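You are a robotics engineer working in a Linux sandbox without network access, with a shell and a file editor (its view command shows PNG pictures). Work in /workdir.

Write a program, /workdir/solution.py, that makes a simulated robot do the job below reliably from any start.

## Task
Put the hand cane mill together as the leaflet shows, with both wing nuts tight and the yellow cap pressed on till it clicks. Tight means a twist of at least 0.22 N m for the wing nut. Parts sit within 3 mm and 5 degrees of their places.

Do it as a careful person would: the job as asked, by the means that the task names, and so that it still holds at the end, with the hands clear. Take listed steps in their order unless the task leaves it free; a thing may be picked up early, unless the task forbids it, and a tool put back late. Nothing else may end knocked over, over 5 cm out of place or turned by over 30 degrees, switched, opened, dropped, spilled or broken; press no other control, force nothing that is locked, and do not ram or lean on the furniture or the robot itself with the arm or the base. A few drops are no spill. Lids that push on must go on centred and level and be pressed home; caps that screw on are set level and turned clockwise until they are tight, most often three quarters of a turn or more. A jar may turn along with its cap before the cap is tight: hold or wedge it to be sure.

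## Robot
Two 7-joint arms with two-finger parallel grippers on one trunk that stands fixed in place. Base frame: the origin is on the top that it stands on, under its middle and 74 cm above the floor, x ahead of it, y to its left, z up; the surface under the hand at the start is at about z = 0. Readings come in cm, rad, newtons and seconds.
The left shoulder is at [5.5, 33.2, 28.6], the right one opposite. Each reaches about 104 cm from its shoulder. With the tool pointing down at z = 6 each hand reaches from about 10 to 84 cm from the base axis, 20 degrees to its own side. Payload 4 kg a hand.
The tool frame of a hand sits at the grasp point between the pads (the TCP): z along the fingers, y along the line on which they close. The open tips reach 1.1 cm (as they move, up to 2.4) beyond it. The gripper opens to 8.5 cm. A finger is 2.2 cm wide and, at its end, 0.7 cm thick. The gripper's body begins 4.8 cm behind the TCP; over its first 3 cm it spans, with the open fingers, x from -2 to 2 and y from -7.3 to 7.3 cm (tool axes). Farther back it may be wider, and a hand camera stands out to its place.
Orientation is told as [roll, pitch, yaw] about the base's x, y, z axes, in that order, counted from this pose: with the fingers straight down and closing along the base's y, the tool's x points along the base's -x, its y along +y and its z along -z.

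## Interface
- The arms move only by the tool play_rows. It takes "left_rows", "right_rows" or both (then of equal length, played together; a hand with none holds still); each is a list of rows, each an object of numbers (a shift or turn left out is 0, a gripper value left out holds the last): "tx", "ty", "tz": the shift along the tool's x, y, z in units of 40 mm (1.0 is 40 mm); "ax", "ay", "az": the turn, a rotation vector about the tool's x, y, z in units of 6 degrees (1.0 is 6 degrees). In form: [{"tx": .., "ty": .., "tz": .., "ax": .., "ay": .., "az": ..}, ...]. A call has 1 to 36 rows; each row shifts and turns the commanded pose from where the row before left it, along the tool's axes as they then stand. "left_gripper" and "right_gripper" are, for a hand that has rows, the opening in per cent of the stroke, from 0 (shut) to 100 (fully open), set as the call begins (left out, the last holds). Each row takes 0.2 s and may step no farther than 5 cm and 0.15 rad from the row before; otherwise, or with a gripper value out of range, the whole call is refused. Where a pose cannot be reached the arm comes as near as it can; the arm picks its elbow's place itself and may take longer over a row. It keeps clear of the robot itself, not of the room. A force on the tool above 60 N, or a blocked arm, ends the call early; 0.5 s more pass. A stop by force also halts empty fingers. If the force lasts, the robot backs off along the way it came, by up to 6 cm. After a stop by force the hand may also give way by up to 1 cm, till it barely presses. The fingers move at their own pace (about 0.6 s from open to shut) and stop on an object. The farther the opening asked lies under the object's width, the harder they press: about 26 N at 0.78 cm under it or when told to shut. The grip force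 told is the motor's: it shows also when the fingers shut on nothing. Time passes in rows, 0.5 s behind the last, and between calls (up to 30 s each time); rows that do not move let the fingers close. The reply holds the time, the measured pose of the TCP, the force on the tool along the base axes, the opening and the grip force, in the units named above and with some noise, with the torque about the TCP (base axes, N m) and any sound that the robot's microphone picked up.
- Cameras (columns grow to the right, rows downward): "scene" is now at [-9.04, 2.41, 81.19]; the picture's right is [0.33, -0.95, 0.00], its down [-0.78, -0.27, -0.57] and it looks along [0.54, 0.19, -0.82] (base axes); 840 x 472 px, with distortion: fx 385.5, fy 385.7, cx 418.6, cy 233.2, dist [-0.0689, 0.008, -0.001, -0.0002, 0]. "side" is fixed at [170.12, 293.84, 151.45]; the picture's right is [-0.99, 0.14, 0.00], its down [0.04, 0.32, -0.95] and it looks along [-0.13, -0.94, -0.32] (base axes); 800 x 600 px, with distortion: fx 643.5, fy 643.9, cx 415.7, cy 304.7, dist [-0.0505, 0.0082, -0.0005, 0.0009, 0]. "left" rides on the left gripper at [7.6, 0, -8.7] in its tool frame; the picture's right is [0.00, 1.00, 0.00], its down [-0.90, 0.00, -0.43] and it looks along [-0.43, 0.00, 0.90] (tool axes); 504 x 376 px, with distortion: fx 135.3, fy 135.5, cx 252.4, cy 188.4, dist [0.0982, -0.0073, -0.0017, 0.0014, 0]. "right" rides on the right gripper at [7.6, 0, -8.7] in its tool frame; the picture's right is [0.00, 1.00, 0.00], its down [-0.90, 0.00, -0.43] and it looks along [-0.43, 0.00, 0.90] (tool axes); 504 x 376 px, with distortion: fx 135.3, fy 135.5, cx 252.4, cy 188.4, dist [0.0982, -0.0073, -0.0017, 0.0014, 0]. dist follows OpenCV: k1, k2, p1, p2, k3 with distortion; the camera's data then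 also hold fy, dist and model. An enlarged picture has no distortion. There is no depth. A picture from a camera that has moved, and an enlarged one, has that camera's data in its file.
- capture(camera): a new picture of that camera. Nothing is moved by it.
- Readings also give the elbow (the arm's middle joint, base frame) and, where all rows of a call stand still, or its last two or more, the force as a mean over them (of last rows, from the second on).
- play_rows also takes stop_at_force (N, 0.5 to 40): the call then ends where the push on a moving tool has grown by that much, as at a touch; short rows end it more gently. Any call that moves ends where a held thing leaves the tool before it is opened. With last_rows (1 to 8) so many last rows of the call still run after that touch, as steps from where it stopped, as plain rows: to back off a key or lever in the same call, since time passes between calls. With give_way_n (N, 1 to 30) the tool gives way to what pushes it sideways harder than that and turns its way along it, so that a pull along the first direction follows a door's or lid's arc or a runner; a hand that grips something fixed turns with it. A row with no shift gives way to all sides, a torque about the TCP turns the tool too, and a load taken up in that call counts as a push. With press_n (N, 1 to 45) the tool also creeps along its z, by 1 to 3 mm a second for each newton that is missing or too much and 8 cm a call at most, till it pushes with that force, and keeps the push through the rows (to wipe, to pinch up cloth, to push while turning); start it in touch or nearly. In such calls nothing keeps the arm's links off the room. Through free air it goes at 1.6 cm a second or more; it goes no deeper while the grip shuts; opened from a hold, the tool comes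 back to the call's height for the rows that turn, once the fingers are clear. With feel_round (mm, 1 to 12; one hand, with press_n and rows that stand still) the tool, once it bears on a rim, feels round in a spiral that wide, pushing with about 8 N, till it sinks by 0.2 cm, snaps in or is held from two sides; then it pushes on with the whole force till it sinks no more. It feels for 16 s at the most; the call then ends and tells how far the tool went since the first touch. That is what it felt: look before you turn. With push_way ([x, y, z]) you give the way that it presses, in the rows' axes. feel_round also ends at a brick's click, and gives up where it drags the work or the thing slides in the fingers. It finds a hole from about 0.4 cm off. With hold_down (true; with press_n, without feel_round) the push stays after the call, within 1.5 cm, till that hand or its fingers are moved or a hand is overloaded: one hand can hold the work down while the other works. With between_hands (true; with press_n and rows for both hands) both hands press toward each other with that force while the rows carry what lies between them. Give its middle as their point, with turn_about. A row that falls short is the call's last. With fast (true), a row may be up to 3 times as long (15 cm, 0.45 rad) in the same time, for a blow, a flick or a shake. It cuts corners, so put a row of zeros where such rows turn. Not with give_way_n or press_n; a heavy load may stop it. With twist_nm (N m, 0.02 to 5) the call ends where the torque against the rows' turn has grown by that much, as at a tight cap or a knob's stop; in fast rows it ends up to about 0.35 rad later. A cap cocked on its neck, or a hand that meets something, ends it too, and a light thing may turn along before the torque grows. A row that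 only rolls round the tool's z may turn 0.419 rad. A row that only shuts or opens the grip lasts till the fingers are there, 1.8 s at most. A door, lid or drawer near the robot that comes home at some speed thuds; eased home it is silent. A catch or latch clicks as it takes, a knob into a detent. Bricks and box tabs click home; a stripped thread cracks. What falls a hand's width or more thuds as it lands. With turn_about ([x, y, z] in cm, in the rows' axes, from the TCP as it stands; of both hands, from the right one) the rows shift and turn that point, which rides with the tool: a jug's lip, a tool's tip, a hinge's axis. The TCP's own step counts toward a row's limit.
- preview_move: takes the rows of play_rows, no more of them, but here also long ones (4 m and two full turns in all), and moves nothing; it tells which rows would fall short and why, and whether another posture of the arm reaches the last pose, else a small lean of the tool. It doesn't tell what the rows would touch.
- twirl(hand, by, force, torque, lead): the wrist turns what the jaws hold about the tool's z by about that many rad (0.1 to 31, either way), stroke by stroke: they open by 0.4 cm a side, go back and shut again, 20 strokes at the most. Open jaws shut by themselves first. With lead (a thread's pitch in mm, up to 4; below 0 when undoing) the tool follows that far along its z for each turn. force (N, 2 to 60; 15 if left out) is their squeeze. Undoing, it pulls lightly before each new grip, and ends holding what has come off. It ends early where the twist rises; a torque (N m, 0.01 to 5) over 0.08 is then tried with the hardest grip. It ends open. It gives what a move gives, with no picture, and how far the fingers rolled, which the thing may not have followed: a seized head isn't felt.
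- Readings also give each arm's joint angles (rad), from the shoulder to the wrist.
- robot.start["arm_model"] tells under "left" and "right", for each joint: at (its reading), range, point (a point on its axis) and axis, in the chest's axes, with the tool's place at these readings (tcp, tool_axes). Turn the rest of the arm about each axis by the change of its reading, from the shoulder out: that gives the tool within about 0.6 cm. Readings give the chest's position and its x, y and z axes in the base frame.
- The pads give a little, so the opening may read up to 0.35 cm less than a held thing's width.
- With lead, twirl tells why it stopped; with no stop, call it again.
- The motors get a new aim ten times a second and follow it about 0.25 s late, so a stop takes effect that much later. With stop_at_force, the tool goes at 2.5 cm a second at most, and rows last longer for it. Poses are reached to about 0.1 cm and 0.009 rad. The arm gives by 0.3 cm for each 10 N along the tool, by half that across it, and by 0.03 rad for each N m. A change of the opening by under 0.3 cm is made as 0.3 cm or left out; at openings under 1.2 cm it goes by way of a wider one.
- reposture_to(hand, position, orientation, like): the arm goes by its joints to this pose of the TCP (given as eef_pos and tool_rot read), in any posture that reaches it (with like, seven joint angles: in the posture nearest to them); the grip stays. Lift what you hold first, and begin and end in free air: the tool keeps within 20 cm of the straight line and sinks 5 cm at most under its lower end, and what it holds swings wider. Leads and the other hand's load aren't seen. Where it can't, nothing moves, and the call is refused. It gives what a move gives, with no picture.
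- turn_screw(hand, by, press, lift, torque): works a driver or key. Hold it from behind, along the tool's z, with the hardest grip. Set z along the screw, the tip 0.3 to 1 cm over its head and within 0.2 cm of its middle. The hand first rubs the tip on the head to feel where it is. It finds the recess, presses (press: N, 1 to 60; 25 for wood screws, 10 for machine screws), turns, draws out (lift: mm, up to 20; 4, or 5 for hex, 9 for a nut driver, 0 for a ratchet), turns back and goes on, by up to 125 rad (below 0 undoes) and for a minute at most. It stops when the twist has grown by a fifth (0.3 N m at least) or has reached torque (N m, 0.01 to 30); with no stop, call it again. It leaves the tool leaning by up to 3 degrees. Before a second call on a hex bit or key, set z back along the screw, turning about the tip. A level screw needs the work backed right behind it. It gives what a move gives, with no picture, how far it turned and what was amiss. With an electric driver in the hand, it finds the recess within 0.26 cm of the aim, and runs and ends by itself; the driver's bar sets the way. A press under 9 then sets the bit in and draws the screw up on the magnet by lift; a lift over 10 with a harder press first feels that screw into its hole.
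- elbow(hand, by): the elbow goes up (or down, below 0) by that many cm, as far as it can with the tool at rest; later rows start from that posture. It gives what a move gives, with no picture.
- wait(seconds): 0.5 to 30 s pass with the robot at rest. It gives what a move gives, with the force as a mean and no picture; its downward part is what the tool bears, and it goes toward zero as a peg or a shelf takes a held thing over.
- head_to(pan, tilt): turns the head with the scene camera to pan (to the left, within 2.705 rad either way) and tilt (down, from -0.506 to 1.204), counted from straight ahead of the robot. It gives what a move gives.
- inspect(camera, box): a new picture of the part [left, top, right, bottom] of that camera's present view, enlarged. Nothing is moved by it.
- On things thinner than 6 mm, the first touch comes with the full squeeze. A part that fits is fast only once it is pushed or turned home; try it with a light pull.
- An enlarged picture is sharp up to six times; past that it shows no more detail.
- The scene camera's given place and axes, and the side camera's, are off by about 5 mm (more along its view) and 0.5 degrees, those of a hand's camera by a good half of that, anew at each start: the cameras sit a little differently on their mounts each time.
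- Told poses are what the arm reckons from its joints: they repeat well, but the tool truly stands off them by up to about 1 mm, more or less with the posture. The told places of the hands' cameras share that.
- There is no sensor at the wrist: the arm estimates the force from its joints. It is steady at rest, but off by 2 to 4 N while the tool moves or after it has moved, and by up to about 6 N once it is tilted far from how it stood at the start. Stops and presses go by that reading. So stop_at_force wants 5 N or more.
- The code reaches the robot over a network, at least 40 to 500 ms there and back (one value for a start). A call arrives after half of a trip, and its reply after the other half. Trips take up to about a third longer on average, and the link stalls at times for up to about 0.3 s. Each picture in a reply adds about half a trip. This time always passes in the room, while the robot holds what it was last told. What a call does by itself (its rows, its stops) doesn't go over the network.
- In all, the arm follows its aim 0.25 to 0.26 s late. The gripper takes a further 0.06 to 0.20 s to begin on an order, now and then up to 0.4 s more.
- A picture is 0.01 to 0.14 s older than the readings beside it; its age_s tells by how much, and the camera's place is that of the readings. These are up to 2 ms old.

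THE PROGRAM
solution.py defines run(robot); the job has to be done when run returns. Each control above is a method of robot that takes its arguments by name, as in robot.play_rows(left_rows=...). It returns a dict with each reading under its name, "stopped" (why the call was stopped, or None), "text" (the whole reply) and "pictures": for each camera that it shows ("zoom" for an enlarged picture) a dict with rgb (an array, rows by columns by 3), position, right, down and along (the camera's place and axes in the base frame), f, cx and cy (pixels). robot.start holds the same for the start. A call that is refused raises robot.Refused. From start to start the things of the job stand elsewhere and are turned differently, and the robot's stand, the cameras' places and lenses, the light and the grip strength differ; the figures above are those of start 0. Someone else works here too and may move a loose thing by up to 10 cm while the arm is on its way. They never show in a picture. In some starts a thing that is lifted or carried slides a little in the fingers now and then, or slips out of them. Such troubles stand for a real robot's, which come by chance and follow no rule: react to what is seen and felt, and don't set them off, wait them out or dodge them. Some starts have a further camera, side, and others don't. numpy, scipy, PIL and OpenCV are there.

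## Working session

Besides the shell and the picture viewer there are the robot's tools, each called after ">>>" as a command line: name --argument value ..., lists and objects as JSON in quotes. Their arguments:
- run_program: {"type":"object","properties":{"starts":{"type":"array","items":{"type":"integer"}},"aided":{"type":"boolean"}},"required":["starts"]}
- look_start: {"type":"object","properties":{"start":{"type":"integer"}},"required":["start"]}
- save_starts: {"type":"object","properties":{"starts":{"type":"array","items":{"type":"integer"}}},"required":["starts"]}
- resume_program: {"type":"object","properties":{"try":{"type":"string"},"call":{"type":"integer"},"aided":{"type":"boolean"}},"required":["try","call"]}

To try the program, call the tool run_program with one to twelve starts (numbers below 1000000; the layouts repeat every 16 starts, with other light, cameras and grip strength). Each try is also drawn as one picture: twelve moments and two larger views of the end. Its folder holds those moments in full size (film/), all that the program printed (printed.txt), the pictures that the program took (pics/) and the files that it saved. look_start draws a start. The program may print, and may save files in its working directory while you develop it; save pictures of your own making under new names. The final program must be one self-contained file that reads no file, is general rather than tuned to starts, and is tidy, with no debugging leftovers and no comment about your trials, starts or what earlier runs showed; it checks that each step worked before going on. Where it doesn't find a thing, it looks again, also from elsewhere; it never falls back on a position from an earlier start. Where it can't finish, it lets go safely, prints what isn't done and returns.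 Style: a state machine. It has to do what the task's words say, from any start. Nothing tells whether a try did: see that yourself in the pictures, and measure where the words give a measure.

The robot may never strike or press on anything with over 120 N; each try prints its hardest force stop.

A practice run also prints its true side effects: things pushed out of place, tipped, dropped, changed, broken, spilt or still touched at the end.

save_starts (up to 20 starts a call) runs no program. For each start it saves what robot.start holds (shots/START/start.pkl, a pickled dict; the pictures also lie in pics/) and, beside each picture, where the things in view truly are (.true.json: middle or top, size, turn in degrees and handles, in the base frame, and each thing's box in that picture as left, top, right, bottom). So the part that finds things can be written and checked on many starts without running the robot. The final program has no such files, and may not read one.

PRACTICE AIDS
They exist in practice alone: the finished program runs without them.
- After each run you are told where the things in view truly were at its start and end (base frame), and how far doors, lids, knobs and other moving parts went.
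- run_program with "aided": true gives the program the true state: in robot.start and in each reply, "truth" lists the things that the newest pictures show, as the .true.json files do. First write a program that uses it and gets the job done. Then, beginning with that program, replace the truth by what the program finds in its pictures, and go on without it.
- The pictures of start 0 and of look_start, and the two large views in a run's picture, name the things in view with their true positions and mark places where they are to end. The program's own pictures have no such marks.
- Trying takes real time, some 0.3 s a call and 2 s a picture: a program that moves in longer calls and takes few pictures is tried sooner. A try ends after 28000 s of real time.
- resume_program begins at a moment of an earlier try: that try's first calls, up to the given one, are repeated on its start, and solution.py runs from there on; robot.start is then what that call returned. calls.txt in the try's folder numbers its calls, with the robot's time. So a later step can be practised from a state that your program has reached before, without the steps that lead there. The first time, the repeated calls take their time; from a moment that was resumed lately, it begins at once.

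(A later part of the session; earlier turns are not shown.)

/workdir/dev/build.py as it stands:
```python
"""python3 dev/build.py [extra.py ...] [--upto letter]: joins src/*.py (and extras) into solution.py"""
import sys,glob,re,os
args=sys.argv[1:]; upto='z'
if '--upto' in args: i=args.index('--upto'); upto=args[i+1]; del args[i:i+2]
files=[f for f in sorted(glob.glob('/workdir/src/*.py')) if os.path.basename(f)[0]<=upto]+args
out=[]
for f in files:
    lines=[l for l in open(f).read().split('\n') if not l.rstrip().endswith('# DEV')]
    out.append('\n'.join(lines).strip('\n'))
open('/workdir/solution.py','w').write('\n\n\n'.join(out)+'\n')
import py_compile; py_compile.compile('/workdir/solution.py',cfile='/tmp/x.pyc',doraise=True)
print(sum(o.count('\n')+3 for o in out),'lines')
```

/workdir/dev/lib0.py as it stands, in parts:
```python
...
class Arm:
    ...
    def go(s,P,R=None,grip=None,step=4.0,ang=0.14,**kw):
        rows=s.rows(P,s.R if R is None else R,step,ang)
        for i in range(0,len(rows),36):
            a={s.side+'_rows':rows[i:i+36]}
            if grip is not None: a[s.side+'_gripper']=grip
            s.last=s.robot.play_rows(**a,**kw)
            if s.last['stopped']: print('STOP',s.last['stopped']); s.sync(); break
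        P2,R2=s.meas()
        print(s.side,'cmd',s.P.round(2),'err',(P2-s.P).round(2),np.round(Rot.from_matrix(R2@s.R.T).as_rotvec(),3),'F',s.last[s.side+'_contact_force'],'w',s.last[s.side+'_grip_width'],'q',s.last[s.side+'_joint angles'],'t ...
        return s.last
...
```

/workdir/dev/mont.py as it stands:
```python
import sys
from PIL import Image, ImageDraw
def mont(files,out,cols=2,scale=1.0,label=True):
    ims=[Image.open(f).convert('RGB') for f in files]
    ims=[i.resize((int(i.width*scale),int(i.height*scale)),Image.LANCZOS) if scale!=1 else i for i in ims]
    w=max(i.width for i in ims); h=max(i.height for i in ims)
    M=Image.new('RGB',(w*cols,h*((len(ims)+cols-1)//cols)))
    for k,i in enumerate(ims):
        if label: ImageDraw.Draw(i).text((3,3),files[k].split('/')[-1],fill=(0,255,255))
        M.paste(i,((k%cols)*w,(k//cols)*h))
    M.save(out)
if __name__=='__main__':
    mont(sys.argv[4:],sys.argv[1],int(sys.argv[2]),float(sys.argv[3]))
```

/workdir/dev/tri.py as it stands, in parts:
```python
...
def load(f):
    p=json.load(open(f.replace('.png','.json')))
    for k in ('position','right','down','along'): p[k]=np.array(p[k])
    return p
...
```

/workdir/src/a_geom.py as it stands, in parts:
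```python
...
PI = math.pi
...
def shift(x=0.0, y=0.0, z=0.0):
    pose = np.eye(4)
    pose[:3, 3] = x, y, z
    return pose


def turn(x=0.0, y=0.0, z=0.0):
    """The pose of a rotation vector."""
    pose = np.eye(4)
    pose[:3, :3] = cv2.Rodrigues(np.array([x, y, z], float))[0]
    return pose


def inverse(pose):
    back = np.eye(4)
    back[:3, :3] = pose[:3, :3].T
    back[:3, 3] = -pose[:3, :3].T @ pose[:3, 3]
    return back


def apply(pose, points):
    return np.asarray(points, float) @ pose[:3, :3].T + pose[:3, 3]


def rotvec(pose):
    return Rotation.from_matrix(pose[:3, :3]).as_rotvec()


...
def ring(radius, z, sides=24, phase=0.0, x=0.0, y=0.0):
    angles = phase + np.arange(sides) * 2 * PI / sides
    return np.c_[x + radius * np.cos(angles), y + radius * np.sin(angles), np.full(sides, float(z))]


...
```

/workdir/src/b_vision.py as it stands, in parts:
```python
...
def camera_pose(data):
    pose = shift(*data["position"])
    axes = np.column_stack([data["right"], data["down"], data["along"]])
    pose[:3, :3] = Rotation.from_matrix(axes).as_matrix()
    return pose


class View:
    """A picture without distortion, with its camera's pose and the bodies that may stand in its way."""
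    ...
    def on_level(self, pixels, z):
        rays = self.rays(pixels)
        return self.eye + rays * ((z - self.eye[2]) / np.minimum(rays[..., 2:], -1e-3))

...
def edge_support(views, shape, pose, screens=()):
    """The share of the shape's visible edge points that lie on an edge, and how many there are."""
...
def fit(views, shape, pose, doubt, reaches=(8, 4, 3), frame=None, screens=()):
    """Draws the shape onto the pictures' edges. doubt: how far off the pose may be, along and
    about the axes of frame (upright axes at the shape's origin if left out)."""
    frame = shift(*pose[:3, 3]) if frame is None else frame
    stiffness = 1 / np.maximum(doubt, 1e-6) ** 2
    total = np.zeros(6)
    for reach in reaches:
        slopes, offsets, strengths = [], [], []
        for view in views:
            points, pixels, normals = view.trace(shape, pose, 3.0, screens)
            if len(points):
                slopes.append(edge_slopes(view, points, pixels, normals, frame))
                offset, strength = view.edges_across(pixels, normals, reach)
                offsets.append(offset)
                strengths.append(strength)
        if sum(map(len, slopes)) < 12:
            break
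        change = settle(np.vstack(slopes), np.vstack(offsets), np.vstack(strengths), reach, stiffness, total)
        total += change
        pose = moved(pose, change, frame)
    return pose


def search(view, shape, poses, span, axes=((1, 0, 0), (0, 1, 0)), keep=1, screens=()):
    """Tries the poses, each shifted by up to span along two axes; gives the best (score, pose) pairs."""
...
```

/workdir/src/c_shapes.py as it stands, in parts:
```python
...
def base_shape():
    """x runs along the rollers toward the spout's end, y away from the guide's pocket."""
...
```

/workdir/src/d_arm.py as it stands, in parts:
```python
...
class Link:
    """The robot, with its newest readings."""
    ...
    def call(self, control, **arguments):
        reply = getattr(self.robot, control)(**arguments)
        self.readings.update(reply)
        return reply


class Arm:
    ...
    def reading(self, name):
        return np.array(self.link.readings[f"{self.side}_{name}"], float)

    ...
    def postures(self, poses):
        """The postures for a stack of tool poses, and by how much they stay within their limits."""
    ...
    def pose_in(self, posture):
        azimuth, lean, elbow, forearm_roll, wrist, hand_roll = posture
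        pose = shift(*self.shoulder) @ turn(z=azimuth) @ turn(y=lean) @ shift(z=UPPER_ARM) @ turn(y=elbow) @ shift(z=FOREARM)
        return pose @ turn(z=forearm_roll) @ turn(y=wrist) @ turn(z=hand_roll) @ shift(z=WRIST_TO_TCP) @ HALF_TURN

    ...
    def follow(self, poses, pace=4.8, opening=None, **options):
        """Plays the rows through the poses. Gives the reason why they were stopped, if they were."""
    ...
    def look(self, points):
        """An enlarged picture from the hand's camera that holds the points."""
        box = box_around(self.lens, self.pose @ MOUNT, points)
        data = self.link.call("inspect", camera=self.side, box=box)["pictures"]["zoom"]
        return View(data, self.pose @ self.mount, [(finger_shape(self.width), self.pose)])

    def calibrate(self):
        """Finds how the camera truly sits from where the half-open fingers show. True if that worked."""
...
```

View /tmp/a.png

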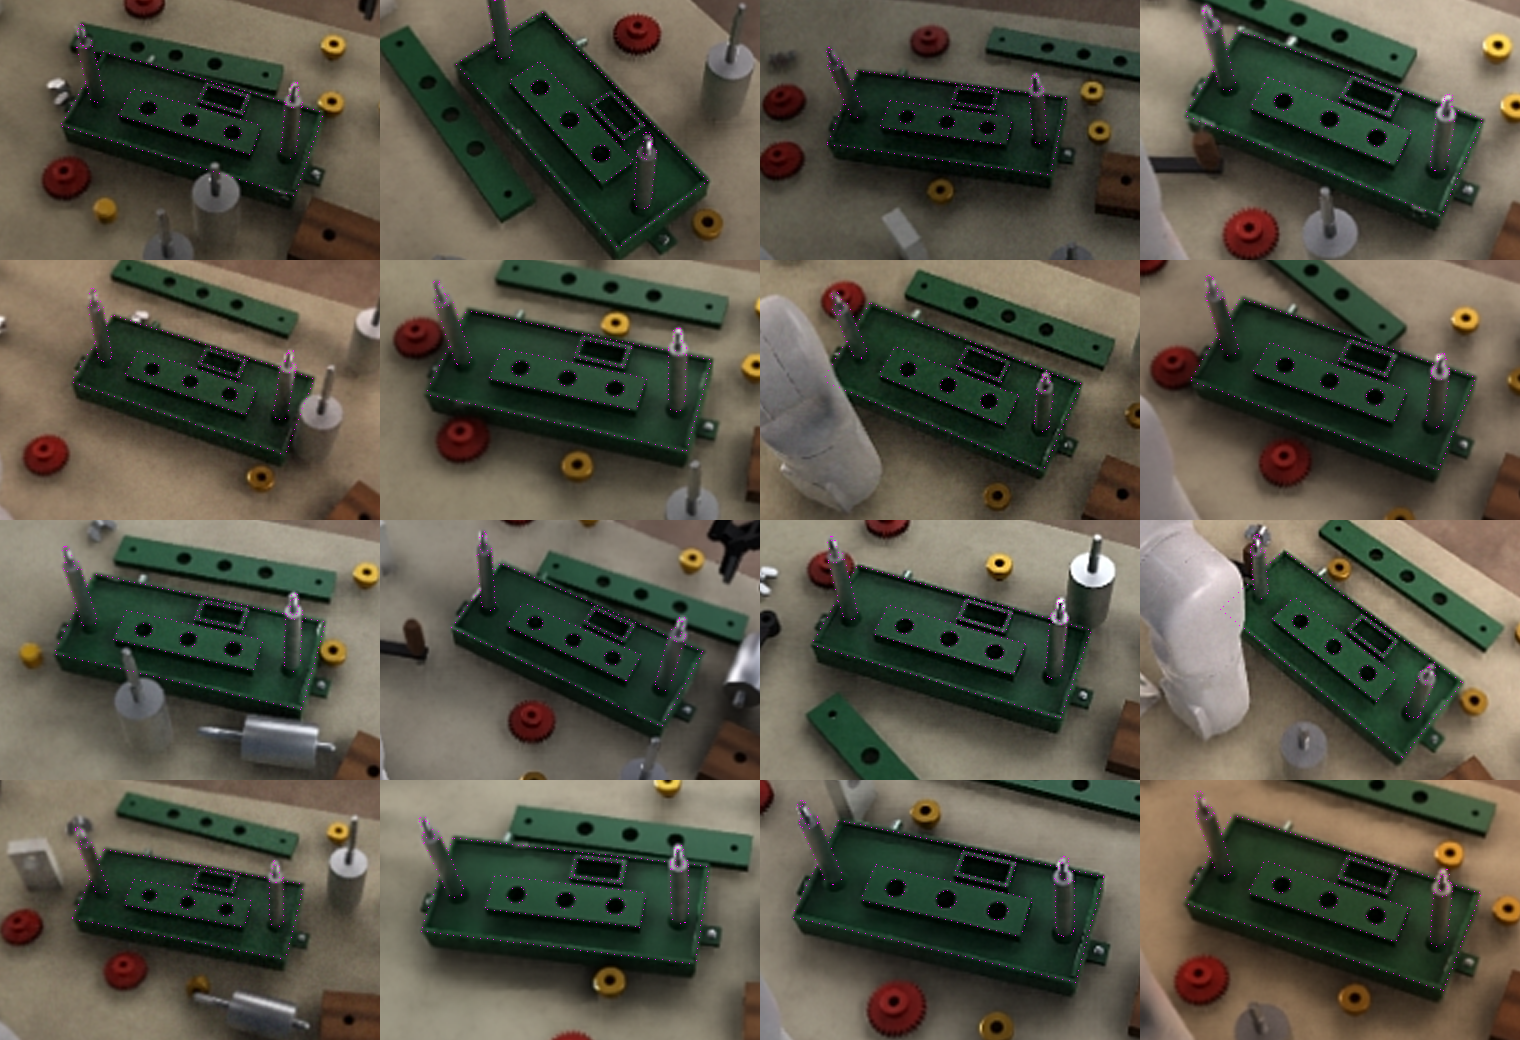

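```bash
cd /workdir && cat > dev/truth.py <<'E'
import json,glob,math,numpy as np
BASES={0:(40,25,90),1:(39.7,10.6,45),2:(40,25,90),3:(30,25,90),4:(40,25,90),5:(40,25,90),6:(20,25,90),7:(30,25,90),8:(40,25,90),9:(40,25,90),10:(40,25,90),11:(20,25,90),12:(40,25,90),13:(35,20,90),14:(30,25,90),15:(30,25,90)}
def truth(s):
    seen={}
    for f in sorted(glob.glob(f'/workdir/shots/{s%16}/pics/*.true.json')):
        for it in json.load(open(f))['things']: seen[(it['name'],tuple(it['centre']))]=it
    return list(seen.values())
E
python3 - <<'E'
import sys; sys.path[:0]=['/workdir/src','/workdir/dev']
from truth import *
from a_geom import *
import collections
D=collections.defaultdict(list)
for s in range(16):
    x,y,a=BASES[s]; B=inverse(shift(x,y)@turn(z=math.radians(a)))
    for it in truth(s): D[it['name']].append(apply(B,it['centre'])[:2])
for n,p in D.items(): print(n,np.min(p,0).round(),np.max(p,0).round())
E
cat > dev/e1.py <<'E'
import pickle
def travel(arm,goal,**kw):
    a=arm.postures(arm.aim)[0]; b=arm.postures(goal)[0]
    n=max(1,math.ceil(np.abs(b-a).max()/0.05))
    P=[arm.pose_in(a+(b-a)*t) for t in np.linspace(0,1,n+1)[1:]]
    keep=[];last=arm.aim
    for i,p in enumerate(P):
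        nxt=P[min(i+1,n-1)]; d=inverse(last)@nxt
        if i==n-1 or np.linalg.norm(d[:3,3])>4.8 or np.linalg.norm(rotvec(d))>.145: keep.append(p); last=p
    keep[-1]=goal
    r=arm.follow(keep,**kw); off=inverse(goal)@arm.pose
    print(arm.side,'rows',len(keep),r,off[:3,3].round(2),rotvec(off).round(3),arm.reading('joint angles'),b.round(2),arm.link.readings['clock'])
def over(arm,az,out,z): return shift(*arm.shoulder[:2],z)@turn(z=az)@shift(x=out)@turn(z=PI)@DOWN
def run(robot):
    link=Link(robot); L=Arm(link,'left'); R=Arm(link,'right'); views=[]
    park={L:over(L,1.0,30,46),R:over(R,-.8,30,46)}
    for a in(L,R):
        up=a.aim.copy(); up[2,3]=max(up[2,3],38); a.follow([up],opening=4.0); travel(a,park[a])
    d=link.call('capture',camera='scene')['pictures']['scene']; v=View(d,camera_pose(d)); B=base_shape(); views.append(('scene',d,v.pose,None,None))
    r,g,b=np.moveaxis(v.smooth+4,2,0); m=((g>1.25*r)&(g>1.05*b)).astype(np.float32)
    k=np.unravel_index(cv2.GaussianBlur(m,(0,0),18).argmax(),m.shape); X=v.on_level(np.array([k[1],k[0]],float),2.5)
    fits=[fit([v],B,p,np.array([1,1,1e-6,1e-6,1e-6,.1]),(5,3,2)) for _,p in search(v,B,[shift(X[0],X[1])@turn(z=a) for a in np.arange(72)*PI/36],9,keep=6)]
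    base=max(fits,key=lambda p:edge_support([v],B,p)[0])
    tiles=[apply(base,(x,y,0)) for x in(-46,-23,0,23,46) for y in(-11,13)]
    plan={L:[],R:[]}
    for X in tiles:
        best=None
        for a in(L,R):
            for az in np.arange(-1.7,1.8,.05):
                for out in range(26,60,2):
                    p=over(a,az,out,38); eye=apply(p,MOUNT[:3,3])
                    if np.hypot(*eye[:2])<24 or np.hypot(*p[:2,3])<24 or min(np.hypot(*(eye-o.shoulder)[:2]) for o in(L,R))<25: continue
                    c=np.hypot(*(eye-X)[:2])+0.05*out
                    if best is None or c<best[0]: best=(c,a,az,p)
        plan[best[1]].append((best[2],best[3],X))
    for a in(L,R):
        for n,(az,p,X) in enumerate(sorted(plan[a],key=lambda t:-a.sign*t[0])):
            travel(a,p)
            if n==(0 if a is R else 2): print('cal',a.calibrate(),(inverse(MOUNT)@a.mount)[:3,3],rotvec(inverse(MOUNT)@a.mount))
            v=a.look(X+ring(19,0,8)); views.append((a.side,dict(rgb=v.rgb,f=v.focal,cx=v.middle[0],cy=v.middle[1]),None,a.pose,a.width))
            if a is L and n==0:
                d=link.call('capture',camera='left')['pictures']['left']; views.append(('left',d,None,a.pose,a.width))
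        travel(a,park[a])
    pickle.dump(dict(views=views,mount=dict(left=L.mount,right=R.mount),base=base),open('survey.pkl','wb'))
E
python3 dev/build.py dev/e1.py
```

```text
flanged bush [-55. -23.] [ 9. 22.]
short-shaft roller [-55. -18.] [-1. 22.]
gear [ -3. -21.] [54. 24.]
long-shaft roller [-50. -16.] [ 1. 20.]
bearing plate [-16. -20.] [10. 18.]
crank [ 15. -21.] [48. 14.]
cane guide [  0. -21.] [51. 18.]
wing nut [ 18. -18.] [54.  8.]
608 lines
```

>>> run_program --starts '[0,1]'

```text
start 0: the program ran to its end; ended at 66 s after 31 calls; force stops 0; side effects: none; picture: runs/009_start0/film.png
truly, at the start (base frame, cm): flanged bush middle [50.0, 9.6, 1.3], turned 90.0 degrees; flanged bush middle [52.0, 2.1, 1.3], turned -7.0 degrees; flanged bush middle [61.3, -17.1, 1.3], turned 77.0 degrees; flanged bush middle [59.4, 11.9, 1.3], turned 27.0 degrees; flanged bush middle [56.0, -8.6, 1.3], turned 155.0 degrees; flanged bush middle [54.8, -12.9, 1.3], turned -75.0 degrees; short-shaft roller middle [28.8, 17.4, 7.7], turned -63.0 degrees; gear middle [59.6, 39.8, 1.2], turned 71.0 degrees; long-shaft roller middle [20.5, 19.5, 9.4], turned 99.0 degrees; gear middle [29.5, 37.2, 1.2], turned 6.0 degrees; short-shaft roller middle [43.8, -14.6, 2.6], turned -98.0 degrees; gear middle [35.5, 59.5, 1.2], turned 158.0 degrees; bearing plate middle [51.4, 31.7, 0.7], turned 94.0 degrees; crank middle [53.2, 69.4, 3.9], turned 132.0 degrees; cane guide middle [50.1, 60.0, 4.5], turned 171.0 degrees; wing nut middle [41.2, 44.0, 0.7], turned -136.0 degrees
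truly, at the end (base frame, cm): flanged bush middle [50.0, 9.6, 1.3], turned 90.0 degrees; flanged bush middle [52.0, 2.1, 1.3], turned -7.0 degrees; flanged bush middle [61.3, -17.1, 1.3], turned 77.0 degrees; flanged bush middle [59.4, 11.9, 1.3], turned 27.0 degrees; flanged bush middle [56.0, -8.6, 1.3], turned 155.0 degrees; flanged bush middle [54.8, -12.9, 1.3], turned -75.0 degrees; short-shaft roller middle [28.8, 17.4, 7.7], turned -63.0 degrees; gear middle [59.6, 39.8, 1.2], turned 71.0 degrees; long-shaft roller middle [20.5, 19.5, 9.4], turned 99.0 degrees; gear middle [29.5, 37.2, 1.2], turned 6.0 degrees; short-shaft roller middle [43.8, -14.6, 2.6], turned -98.0 degrees; gear middle [35.5, 59.5, 1.2], turned 158.0 degrees; bearing plate middle [51.4, 31.7, 0.7], turned 94.0 degrees; crank middle [53.2, 69.4, 3.9], turned 132.0 degrees; cane guide middle [50.1, 60.0, 4.5], turned 171.0 degrees; wing nut middle [41.2, 44.0, 0.7], turned -136.0 degrees
left rows 19 None [-0.03 -0.02 -0.01] [-0.001  0.003 -0.002] [-1.166 -0.019 -0.154  1.388 -0.005  1.77   0.009] [ 1.   -0.02  1.39  0.    1.77  0.  ] 5.9
right rows 47 None [-0.09  0.04  0.03] [0.007 0.002 0.001] [ 0.07  -0.065  0.819  1.414  0.042  1.77  -0.045] [-0.8  -0.02  1.39  0.    1.77  0.  ] 18.7
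left rows 3 None [-0.06 -0.06  0.1 ] [ 0.002 -0.005  0.003] [-1.162  0.117 -0.124  1.504  0.016  1.527 -0.009] [1.05 0.11 1.51 0.   1.52 0.  ] 21.9
left rows 6 None [-0.04 -0.15 -0.07] [ 0.005 -0.002 -0.004] [-0.843  0.538 -0.298  0.922  0.157  1.703 -0.098] [0.7  0.52 0.93 0.   1.69 0.  ] 26.0
left rows 7 None [ 0.07 -0.04  0.02] [-0.004 -0.     0.   ] [-0.984 -0.126 -0.271  1.735 -0.038  1.527  0.066] [ 0.65 -0.13  1.74  0.    1.53  0.  ] 29.7
cal True [ 0.2247925  -0.07061834  0.30778637] [-0.00042412 -0.00100103 -0.00338086]
left rows 5 None [0.03 0.04 0.  ] [ 0.002 -0.    -0.006] [-0.721  0.25  -0.564  1.377  0.134  1.553 -0.136] [0.3  0.21 1.39 0.   1.54 0.  ] 33.1
left rows 5 None [0.04 0.06 0.04] [ 0.005 -0.    -0.   ] [-0.407  0.22  -0.719  1.435  0.15   1.543 -0.155] [-0.15  0.16  1.45  0.    1.53  0.  ] 35.7
left rows 5 None [ 0.04 -0.04 -0.01] [ 0.003  0.004 -0.001] [ 0.122  0.463 -0.834  1.171  0.342  1.641 -0.278] [-0.6   0.35  1.19  0.    1.6   0.  ] 38.4
left rows 5 None [0.05 0.04 0.09] [-0.     0.005  0.002] [-0.101 -0.023 -1.004  1.639 -0.019  1.51   0.051] [-0.95 -0.03  1.66  0.    1.52  0.  ] 40.9
left rows 7 None [ 0.04 -0.04  0.06] [-0.    -0.002 -0.001] [ 0.71   0.613 -0.965  0.998  0.499  1.742 -0.339] [-1.15  0.46  1.03  0.    1.66  0.  ] 43.9
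left rows 25 None [ 0.03 -0.06 -0.02] [-0.003 -0.     0.   ] [-1.237 -0.014 -0.223  1.382 -0.005  1.772  0.014] [ 1.   -0.02  1.39  0.    1.77  0.  ] 50.5
right rows 11 None [-0.03 -0.09  0.08] [-0.001  0.002  0.   ] [ 0.614  0.155  0.443  1.468 -0.065  1.531  0.077] [0.25 0.16 1.45 0.   1.53 0.  ] 53.8
cal True [-0.03168876  0.20210998 -0.56146159] [-0.00071008 -0.00248319 -0.00045804]
right rows 14 None [ 0.05 -0.11  0.06] [-0.002 -0.004  0.001] [ 1.194  0.579  0.101  0.827 -0.054  1.74   0.03 ] [1.15 0.58 0.83 0.   1.73 0.  ] 59.0
right rows 26 None [-0.05  0.09  0.03] [0.004 0.    0.004] [-0.024 -0.054  0.738  1.41   0.035  1.772 -0.033] [-0.8  -0.02  1.39  0.    1.77  0.  ] 65.9

start 1: the program ran to its end; ended at 73 s after 32 calls; force stops 0; side effects: none; picture: runs/009_start1/film.png
truly, at the start (base frame, cm): flanged bush middle [23.2, -32.0, 1.3], turned -171.0 degrees; flanged bush middle [33.4, -20.5, 1.3], turned 101.0 degrees; flanged bush middle [29.2, -5.2, 1.3], turned -36.0 degrees; flanged bush middle [13.3, -23.3, 1.3], turned 6.0 degrees; flanged bush middle [15.9, 5.4, 1.3], turned 118.0 degrees; flanged bush middle [23.4, -27.9, 1.3], turned -86.0 degrees; short-shaft roller middle [17.0, 18.7, 7.7], turned 111.0 degrees; gear middle [54.7, 4.4, 1.2], turned -128.0 degrees; long-shaft roller middle [44.9, -6.2, 9.4], turned -173.0 degrees; gear middle [70.0, 17.2, 1.2], turned 131.0 degrees; short-shaft roller middle [25.9, -18.1, 2.6], turned -126.0 degrees; gear middle [57.2, 49.9, 1.2], turned 84.0 degrees; bearing plate middle [40.1, 24.7, 0.7], turned -139.0 degrees; crank middle [64.1, 43.6, 3.9], turned -112.0 degrees; cane guide middle [54.9, 37.6, 4.5], turned 140.0 degrees; wing nut middle [87.6, 33.4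, 0.7], turned 39.0 degrees
truly, at the end (base frame, cm): flanged bush middle [23.2, -32.0, 1.3], turned -171.0 degrees; flanged bush middle [33.4, -20.5, 1.3], turned 101.0 degrees; flanged bush middle [29.2, -5.2, 1.3], turned -36.0 degrees; flanged bush middle [13.3, -23.3, 1.3], turned 6.0 degrees; flanged bush middle [15.9, 5.4, 1.3], turned 118.0 degrees; flanged bush middle [23.4, -27.9, 1.3], turned -86.0 degrees; short-shaft roller middle [17.0, 18.7, 7.7], turned 111.0 degrees; gear middle [54.7, 4.4, 1.2], turned -128.0 degrees; long-shaft roller middle [44.9, -6.2, 9.4], turned -173.0 degrees; gear middle [70.0, 17.2, 1.2], turned 131.0 degrees; short-shaft roller middle [25.9, -18.1, 2.6], turned -126.0 degrees; gear middle [57.2, 49.9, 1.2], turned 84.0 degrees; bearing plate middle [40.1, 24.7, 0.7], turned -139.0 degrees; crank middle [64.1, 43.6, 3.9], turned -112.0 degrees; cane guide middle [54.9, 37.6, 4.5], turned 140.0 degrees; wing nut middle [87.6, 33.4, 0.7], turned 39.0 degrees
left rows 57 None [ 0.04  0.02 -0.04] [0.    0.    0.005] [-1.429 -0.007 -0.419  1.374 -0.002  1.775  0.016] [ 1.   -0.02  1.39  0.    1.77  0.  ] 14.4
right rows 50 None [-0.06  0.03 -0.01] [0.007 0.    0.003] [-0.087 -0.051  0.684  1.407  0.024  1.773 -0.026] [-0.8  -0.02  1.39  0.    1.77  0.  ] 27.4
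left rows 12 None [0.   0.05 0.05] [-0.002 -0.002  0.001] [-0.677  0.607 -0.745  0.915  0.401  1.742 -0.25 ] [0.35 0.52 0.93 0.   1.69 0.  ] 32.1
left rows 7 None [-0.03  0.03  0.04] [-0.002  0.004 -0.003] [-0.915  0.124 -0.918  1.545  0.098  1.518 -0.108] [0.1  0.06 1.56 0.   1.52 0.  ] 35.1
left rows 6 None [ 0.05 -0.01 -0.09] [-0.002  0.002  0.001] [-0.239  0.794 -0.745  0.545  0.536  1.902 -0.19 ] [0.05 0.72 0.56 0.   1.85 0.  ] 38.3
cal True [-0.03016498  0.0012815  -0.26387483] [-0.00016099 -0.00466265  0.00197415]
left rows 4 None [ 0.05 -0.01  0.  ] [-0.002 -0.001  0.002] [-0.113  0.635 -0.86   0.909  0.475  1.761 -0.29 ] [-0.25  0.52  0.93  0.    1.69  0.  ] 41.6
left rows 11 None [-0.03 -0.05  0.03] [0.001 0.003 0.003] [-0.279 -0.232 -0.923  1.724 -0.183  1.555  0.325] [-0.95 -0.13  1.74  0.    1.53  0.  ] 45.2
left rows 6 None [-0.01 -0.02  0.02] [ 0.003 -0.005  0.003] [ 0.635  0.541 -1.073  1.159  0.473  1.696 -0.379] [-1.2   0.35  1.19  0.    1.6   0.  ] 48.0
left rows 22 None [0.06 0.04 0.  ] [-0.002 -0.002  0.003] [-1.332 -0.007 -0.321  1.375 -0.005  1.775  0.016] [ 1.   -0.02  1.39  0.    1.77  0.  ] 53.8
right rows 15 None [0.   0.01 0.01] [-0.005  0.    -0.003] [ 0.621 -0.127 -0.024  1.742  0.002  1.527  0.007] [ 0.65 -0.13  1.74  0.    1.53  0.  ] 57.5
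cal True [-0.0869451   0.18069972  0.07799956] [-0.00296939 -0.00174166  0.00131295]
right rows 7 None [-0.    0.04 -0.01] [-0.     0.004  0.007] [ 0.668  0.405 -0.047  1.112  0.019  1.623 -0.017] [0.7  0.41 1.11 0.   1.63 0.  ] 60.8
right rows 7 None [ 0.01 -0.   -0.02] [-0.     0.004  0.005] [ 0.742 -0.127 -0.169  1.74  -0.023  1.525  0.035] [ 0.95 -0.13  1.74  0.    1.53  0.  ] 63.4
right rows 8 None [0.07 0.04 0.04] [-0.002  0.002  0.   ] [ 1.025  0.473 -0.234  1.021  0.108  1.656 -0.072] [1.15 0.46 1.03 0.   1.66 0.  ] 66.2
right rows 22 None [-0.01 -0.    0.03] [ 0.    -0.005  0.003] [-0.264 -0.033  0.518  1.4    0.017  1.777 -0.016] [-0.8  -0.02  1.39  0.    1.77  0.  ] 72.6
```

```bash
cd /workdir; ls -lt --time-style=full-iso runs | head -5
```

```text
total 36
drwxr-xr-x 4 agent agent 4096 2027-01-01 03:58:22.172549555 +0000 009_start1
drwxr-xr-x 4 agent agent 4096 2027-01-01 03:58:18.328549719 +0000 009_start0
drwxr-xr-x 4 agent agent 4096 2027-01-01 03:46:56.128578863 +0000 008_start0
drwxr-xr-x 4 agent agent 4096 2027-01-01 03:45:13.248583258 +0000 007_start0
```

```bash
cd /workdir && python3 dev/mont.py /tmp/m.png 3 1.0 runs/009_start0/pics/0{0[1-9],[1-9][0-9]}_{zoom,left}.png 2>/dev/null || (ls runs/009_start0/pics/*.png); python3 dev/mont.py /tmp/m.png 4 0.9 $(ls runs/009_start0/pics/*.png | grep -v 000_ | grep -v scene)
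```

```text
runs/009_start0/pics/000_left.png
runs/009_start0/pics/000_right.png
runs/009_start0/pics/000_scene.png
runs/009_start0/pics/000_side.png
runs/009_start0/pics/008_scene.png
runs/009_start0/pics/010_zoom.png
runs/009_start0/pics/011_left.png
runs/009_start0/pics/014_zoom.png
runs/009_start0/pics/016_zoom.png
runs/009_start0/pics/017_zoom.png
runs/009_start0/pics/020_zoom.png
runs/009_start0/pics/022_zoom.png
runs/009_start0/pics/025_zoom.png
runs/009_start0/pics/027_zoom.png
runs/009_start0/pics/030_zoom.png
runs/009_start0/pics/034_zoom.png
runs/009_start0/pics/035_zoom.png
runs/009_start0/pics/038_zoom.png
```

View /tmp/m.png

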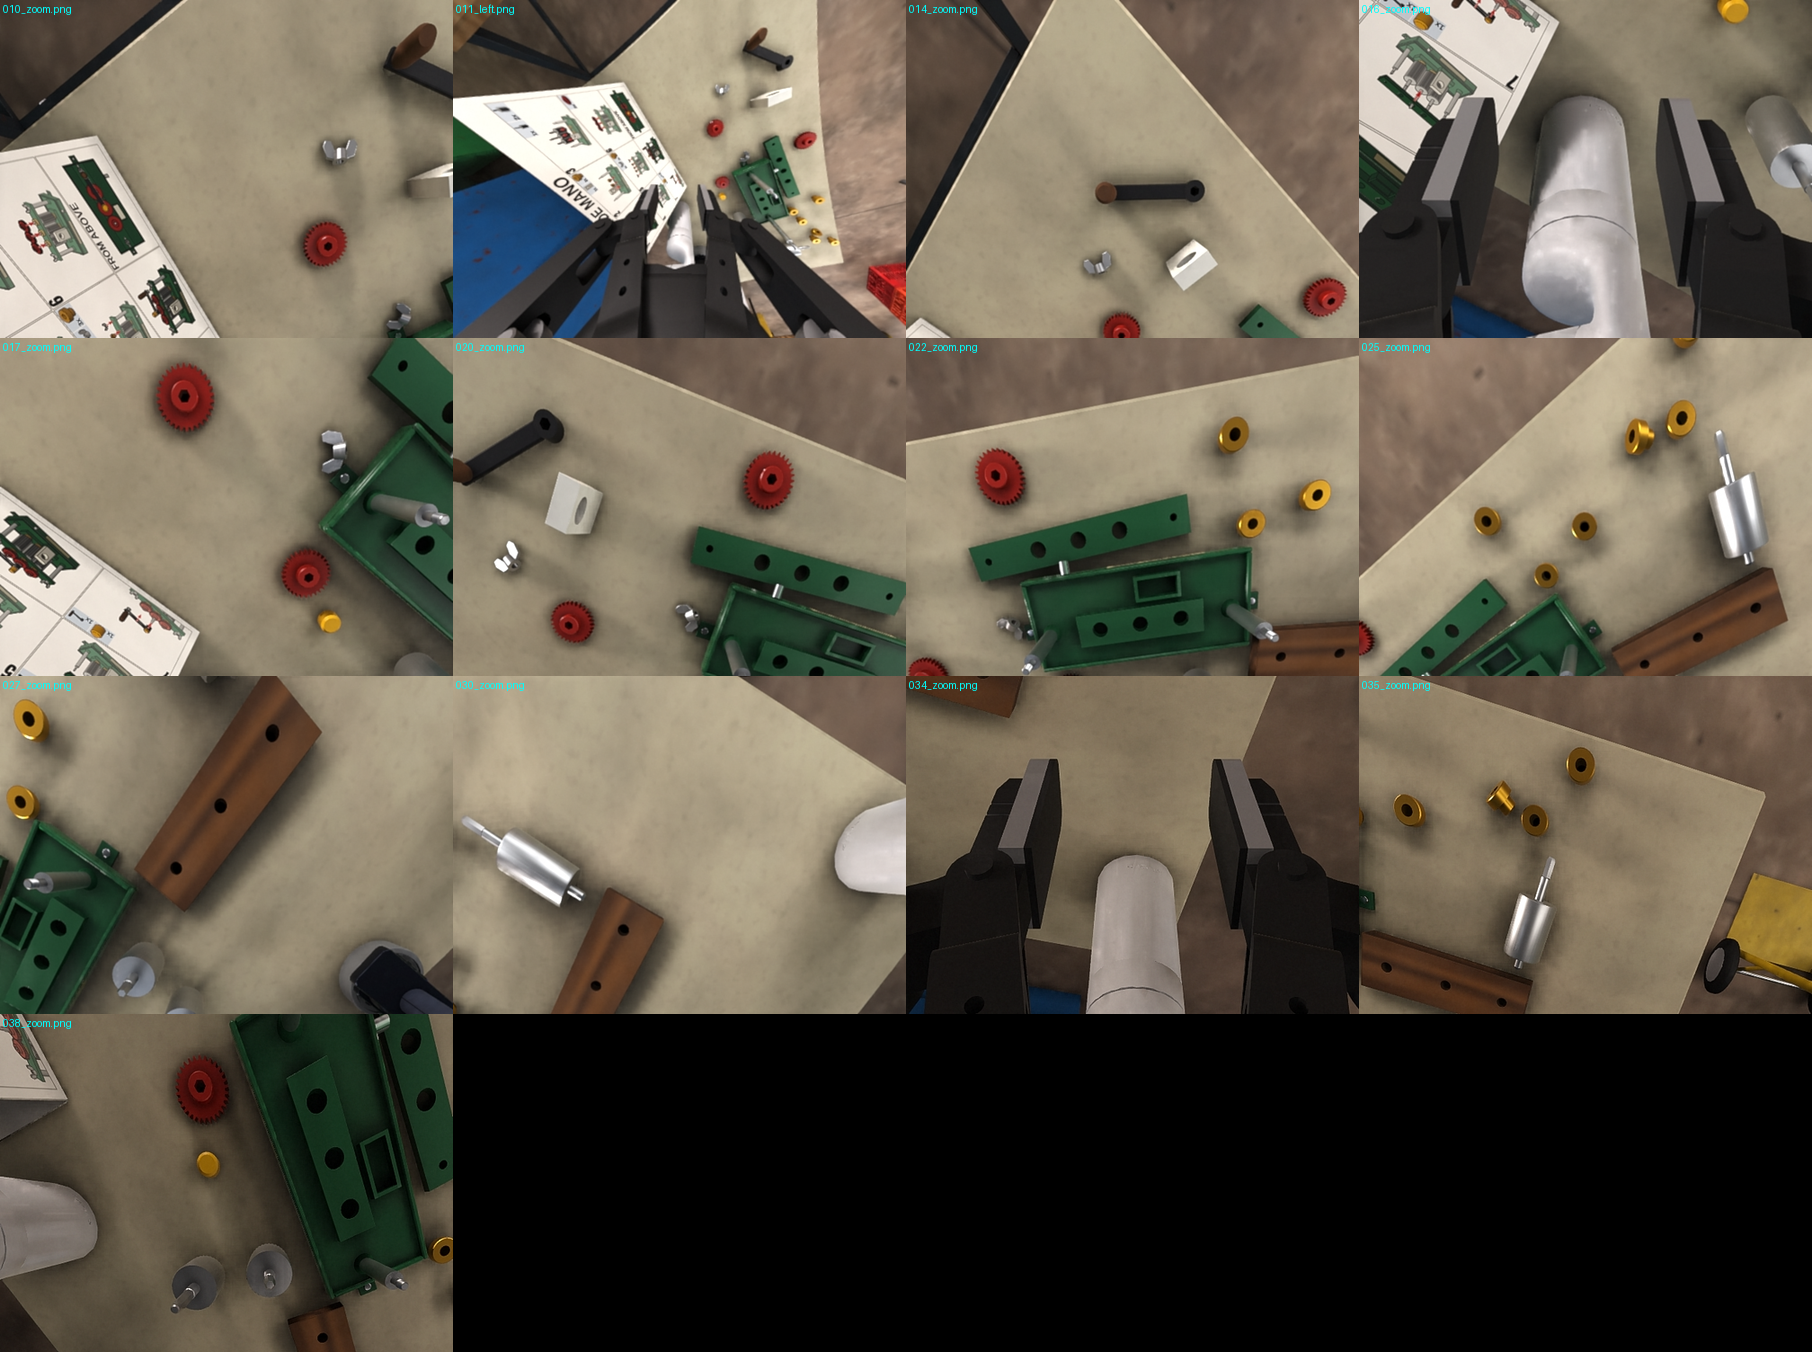

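```bash
cd /workdir && sed -i 's/^    print(arm.side,.rows.*$/    if r: print(arm.side,r,off[:3,3].round(2),rotvec(off).round(3),arm.reading("joint angles"),b.round(2))/' dev/e1.py && python3 dev/build.py dev/e1.py
```

```text
608 lines
```

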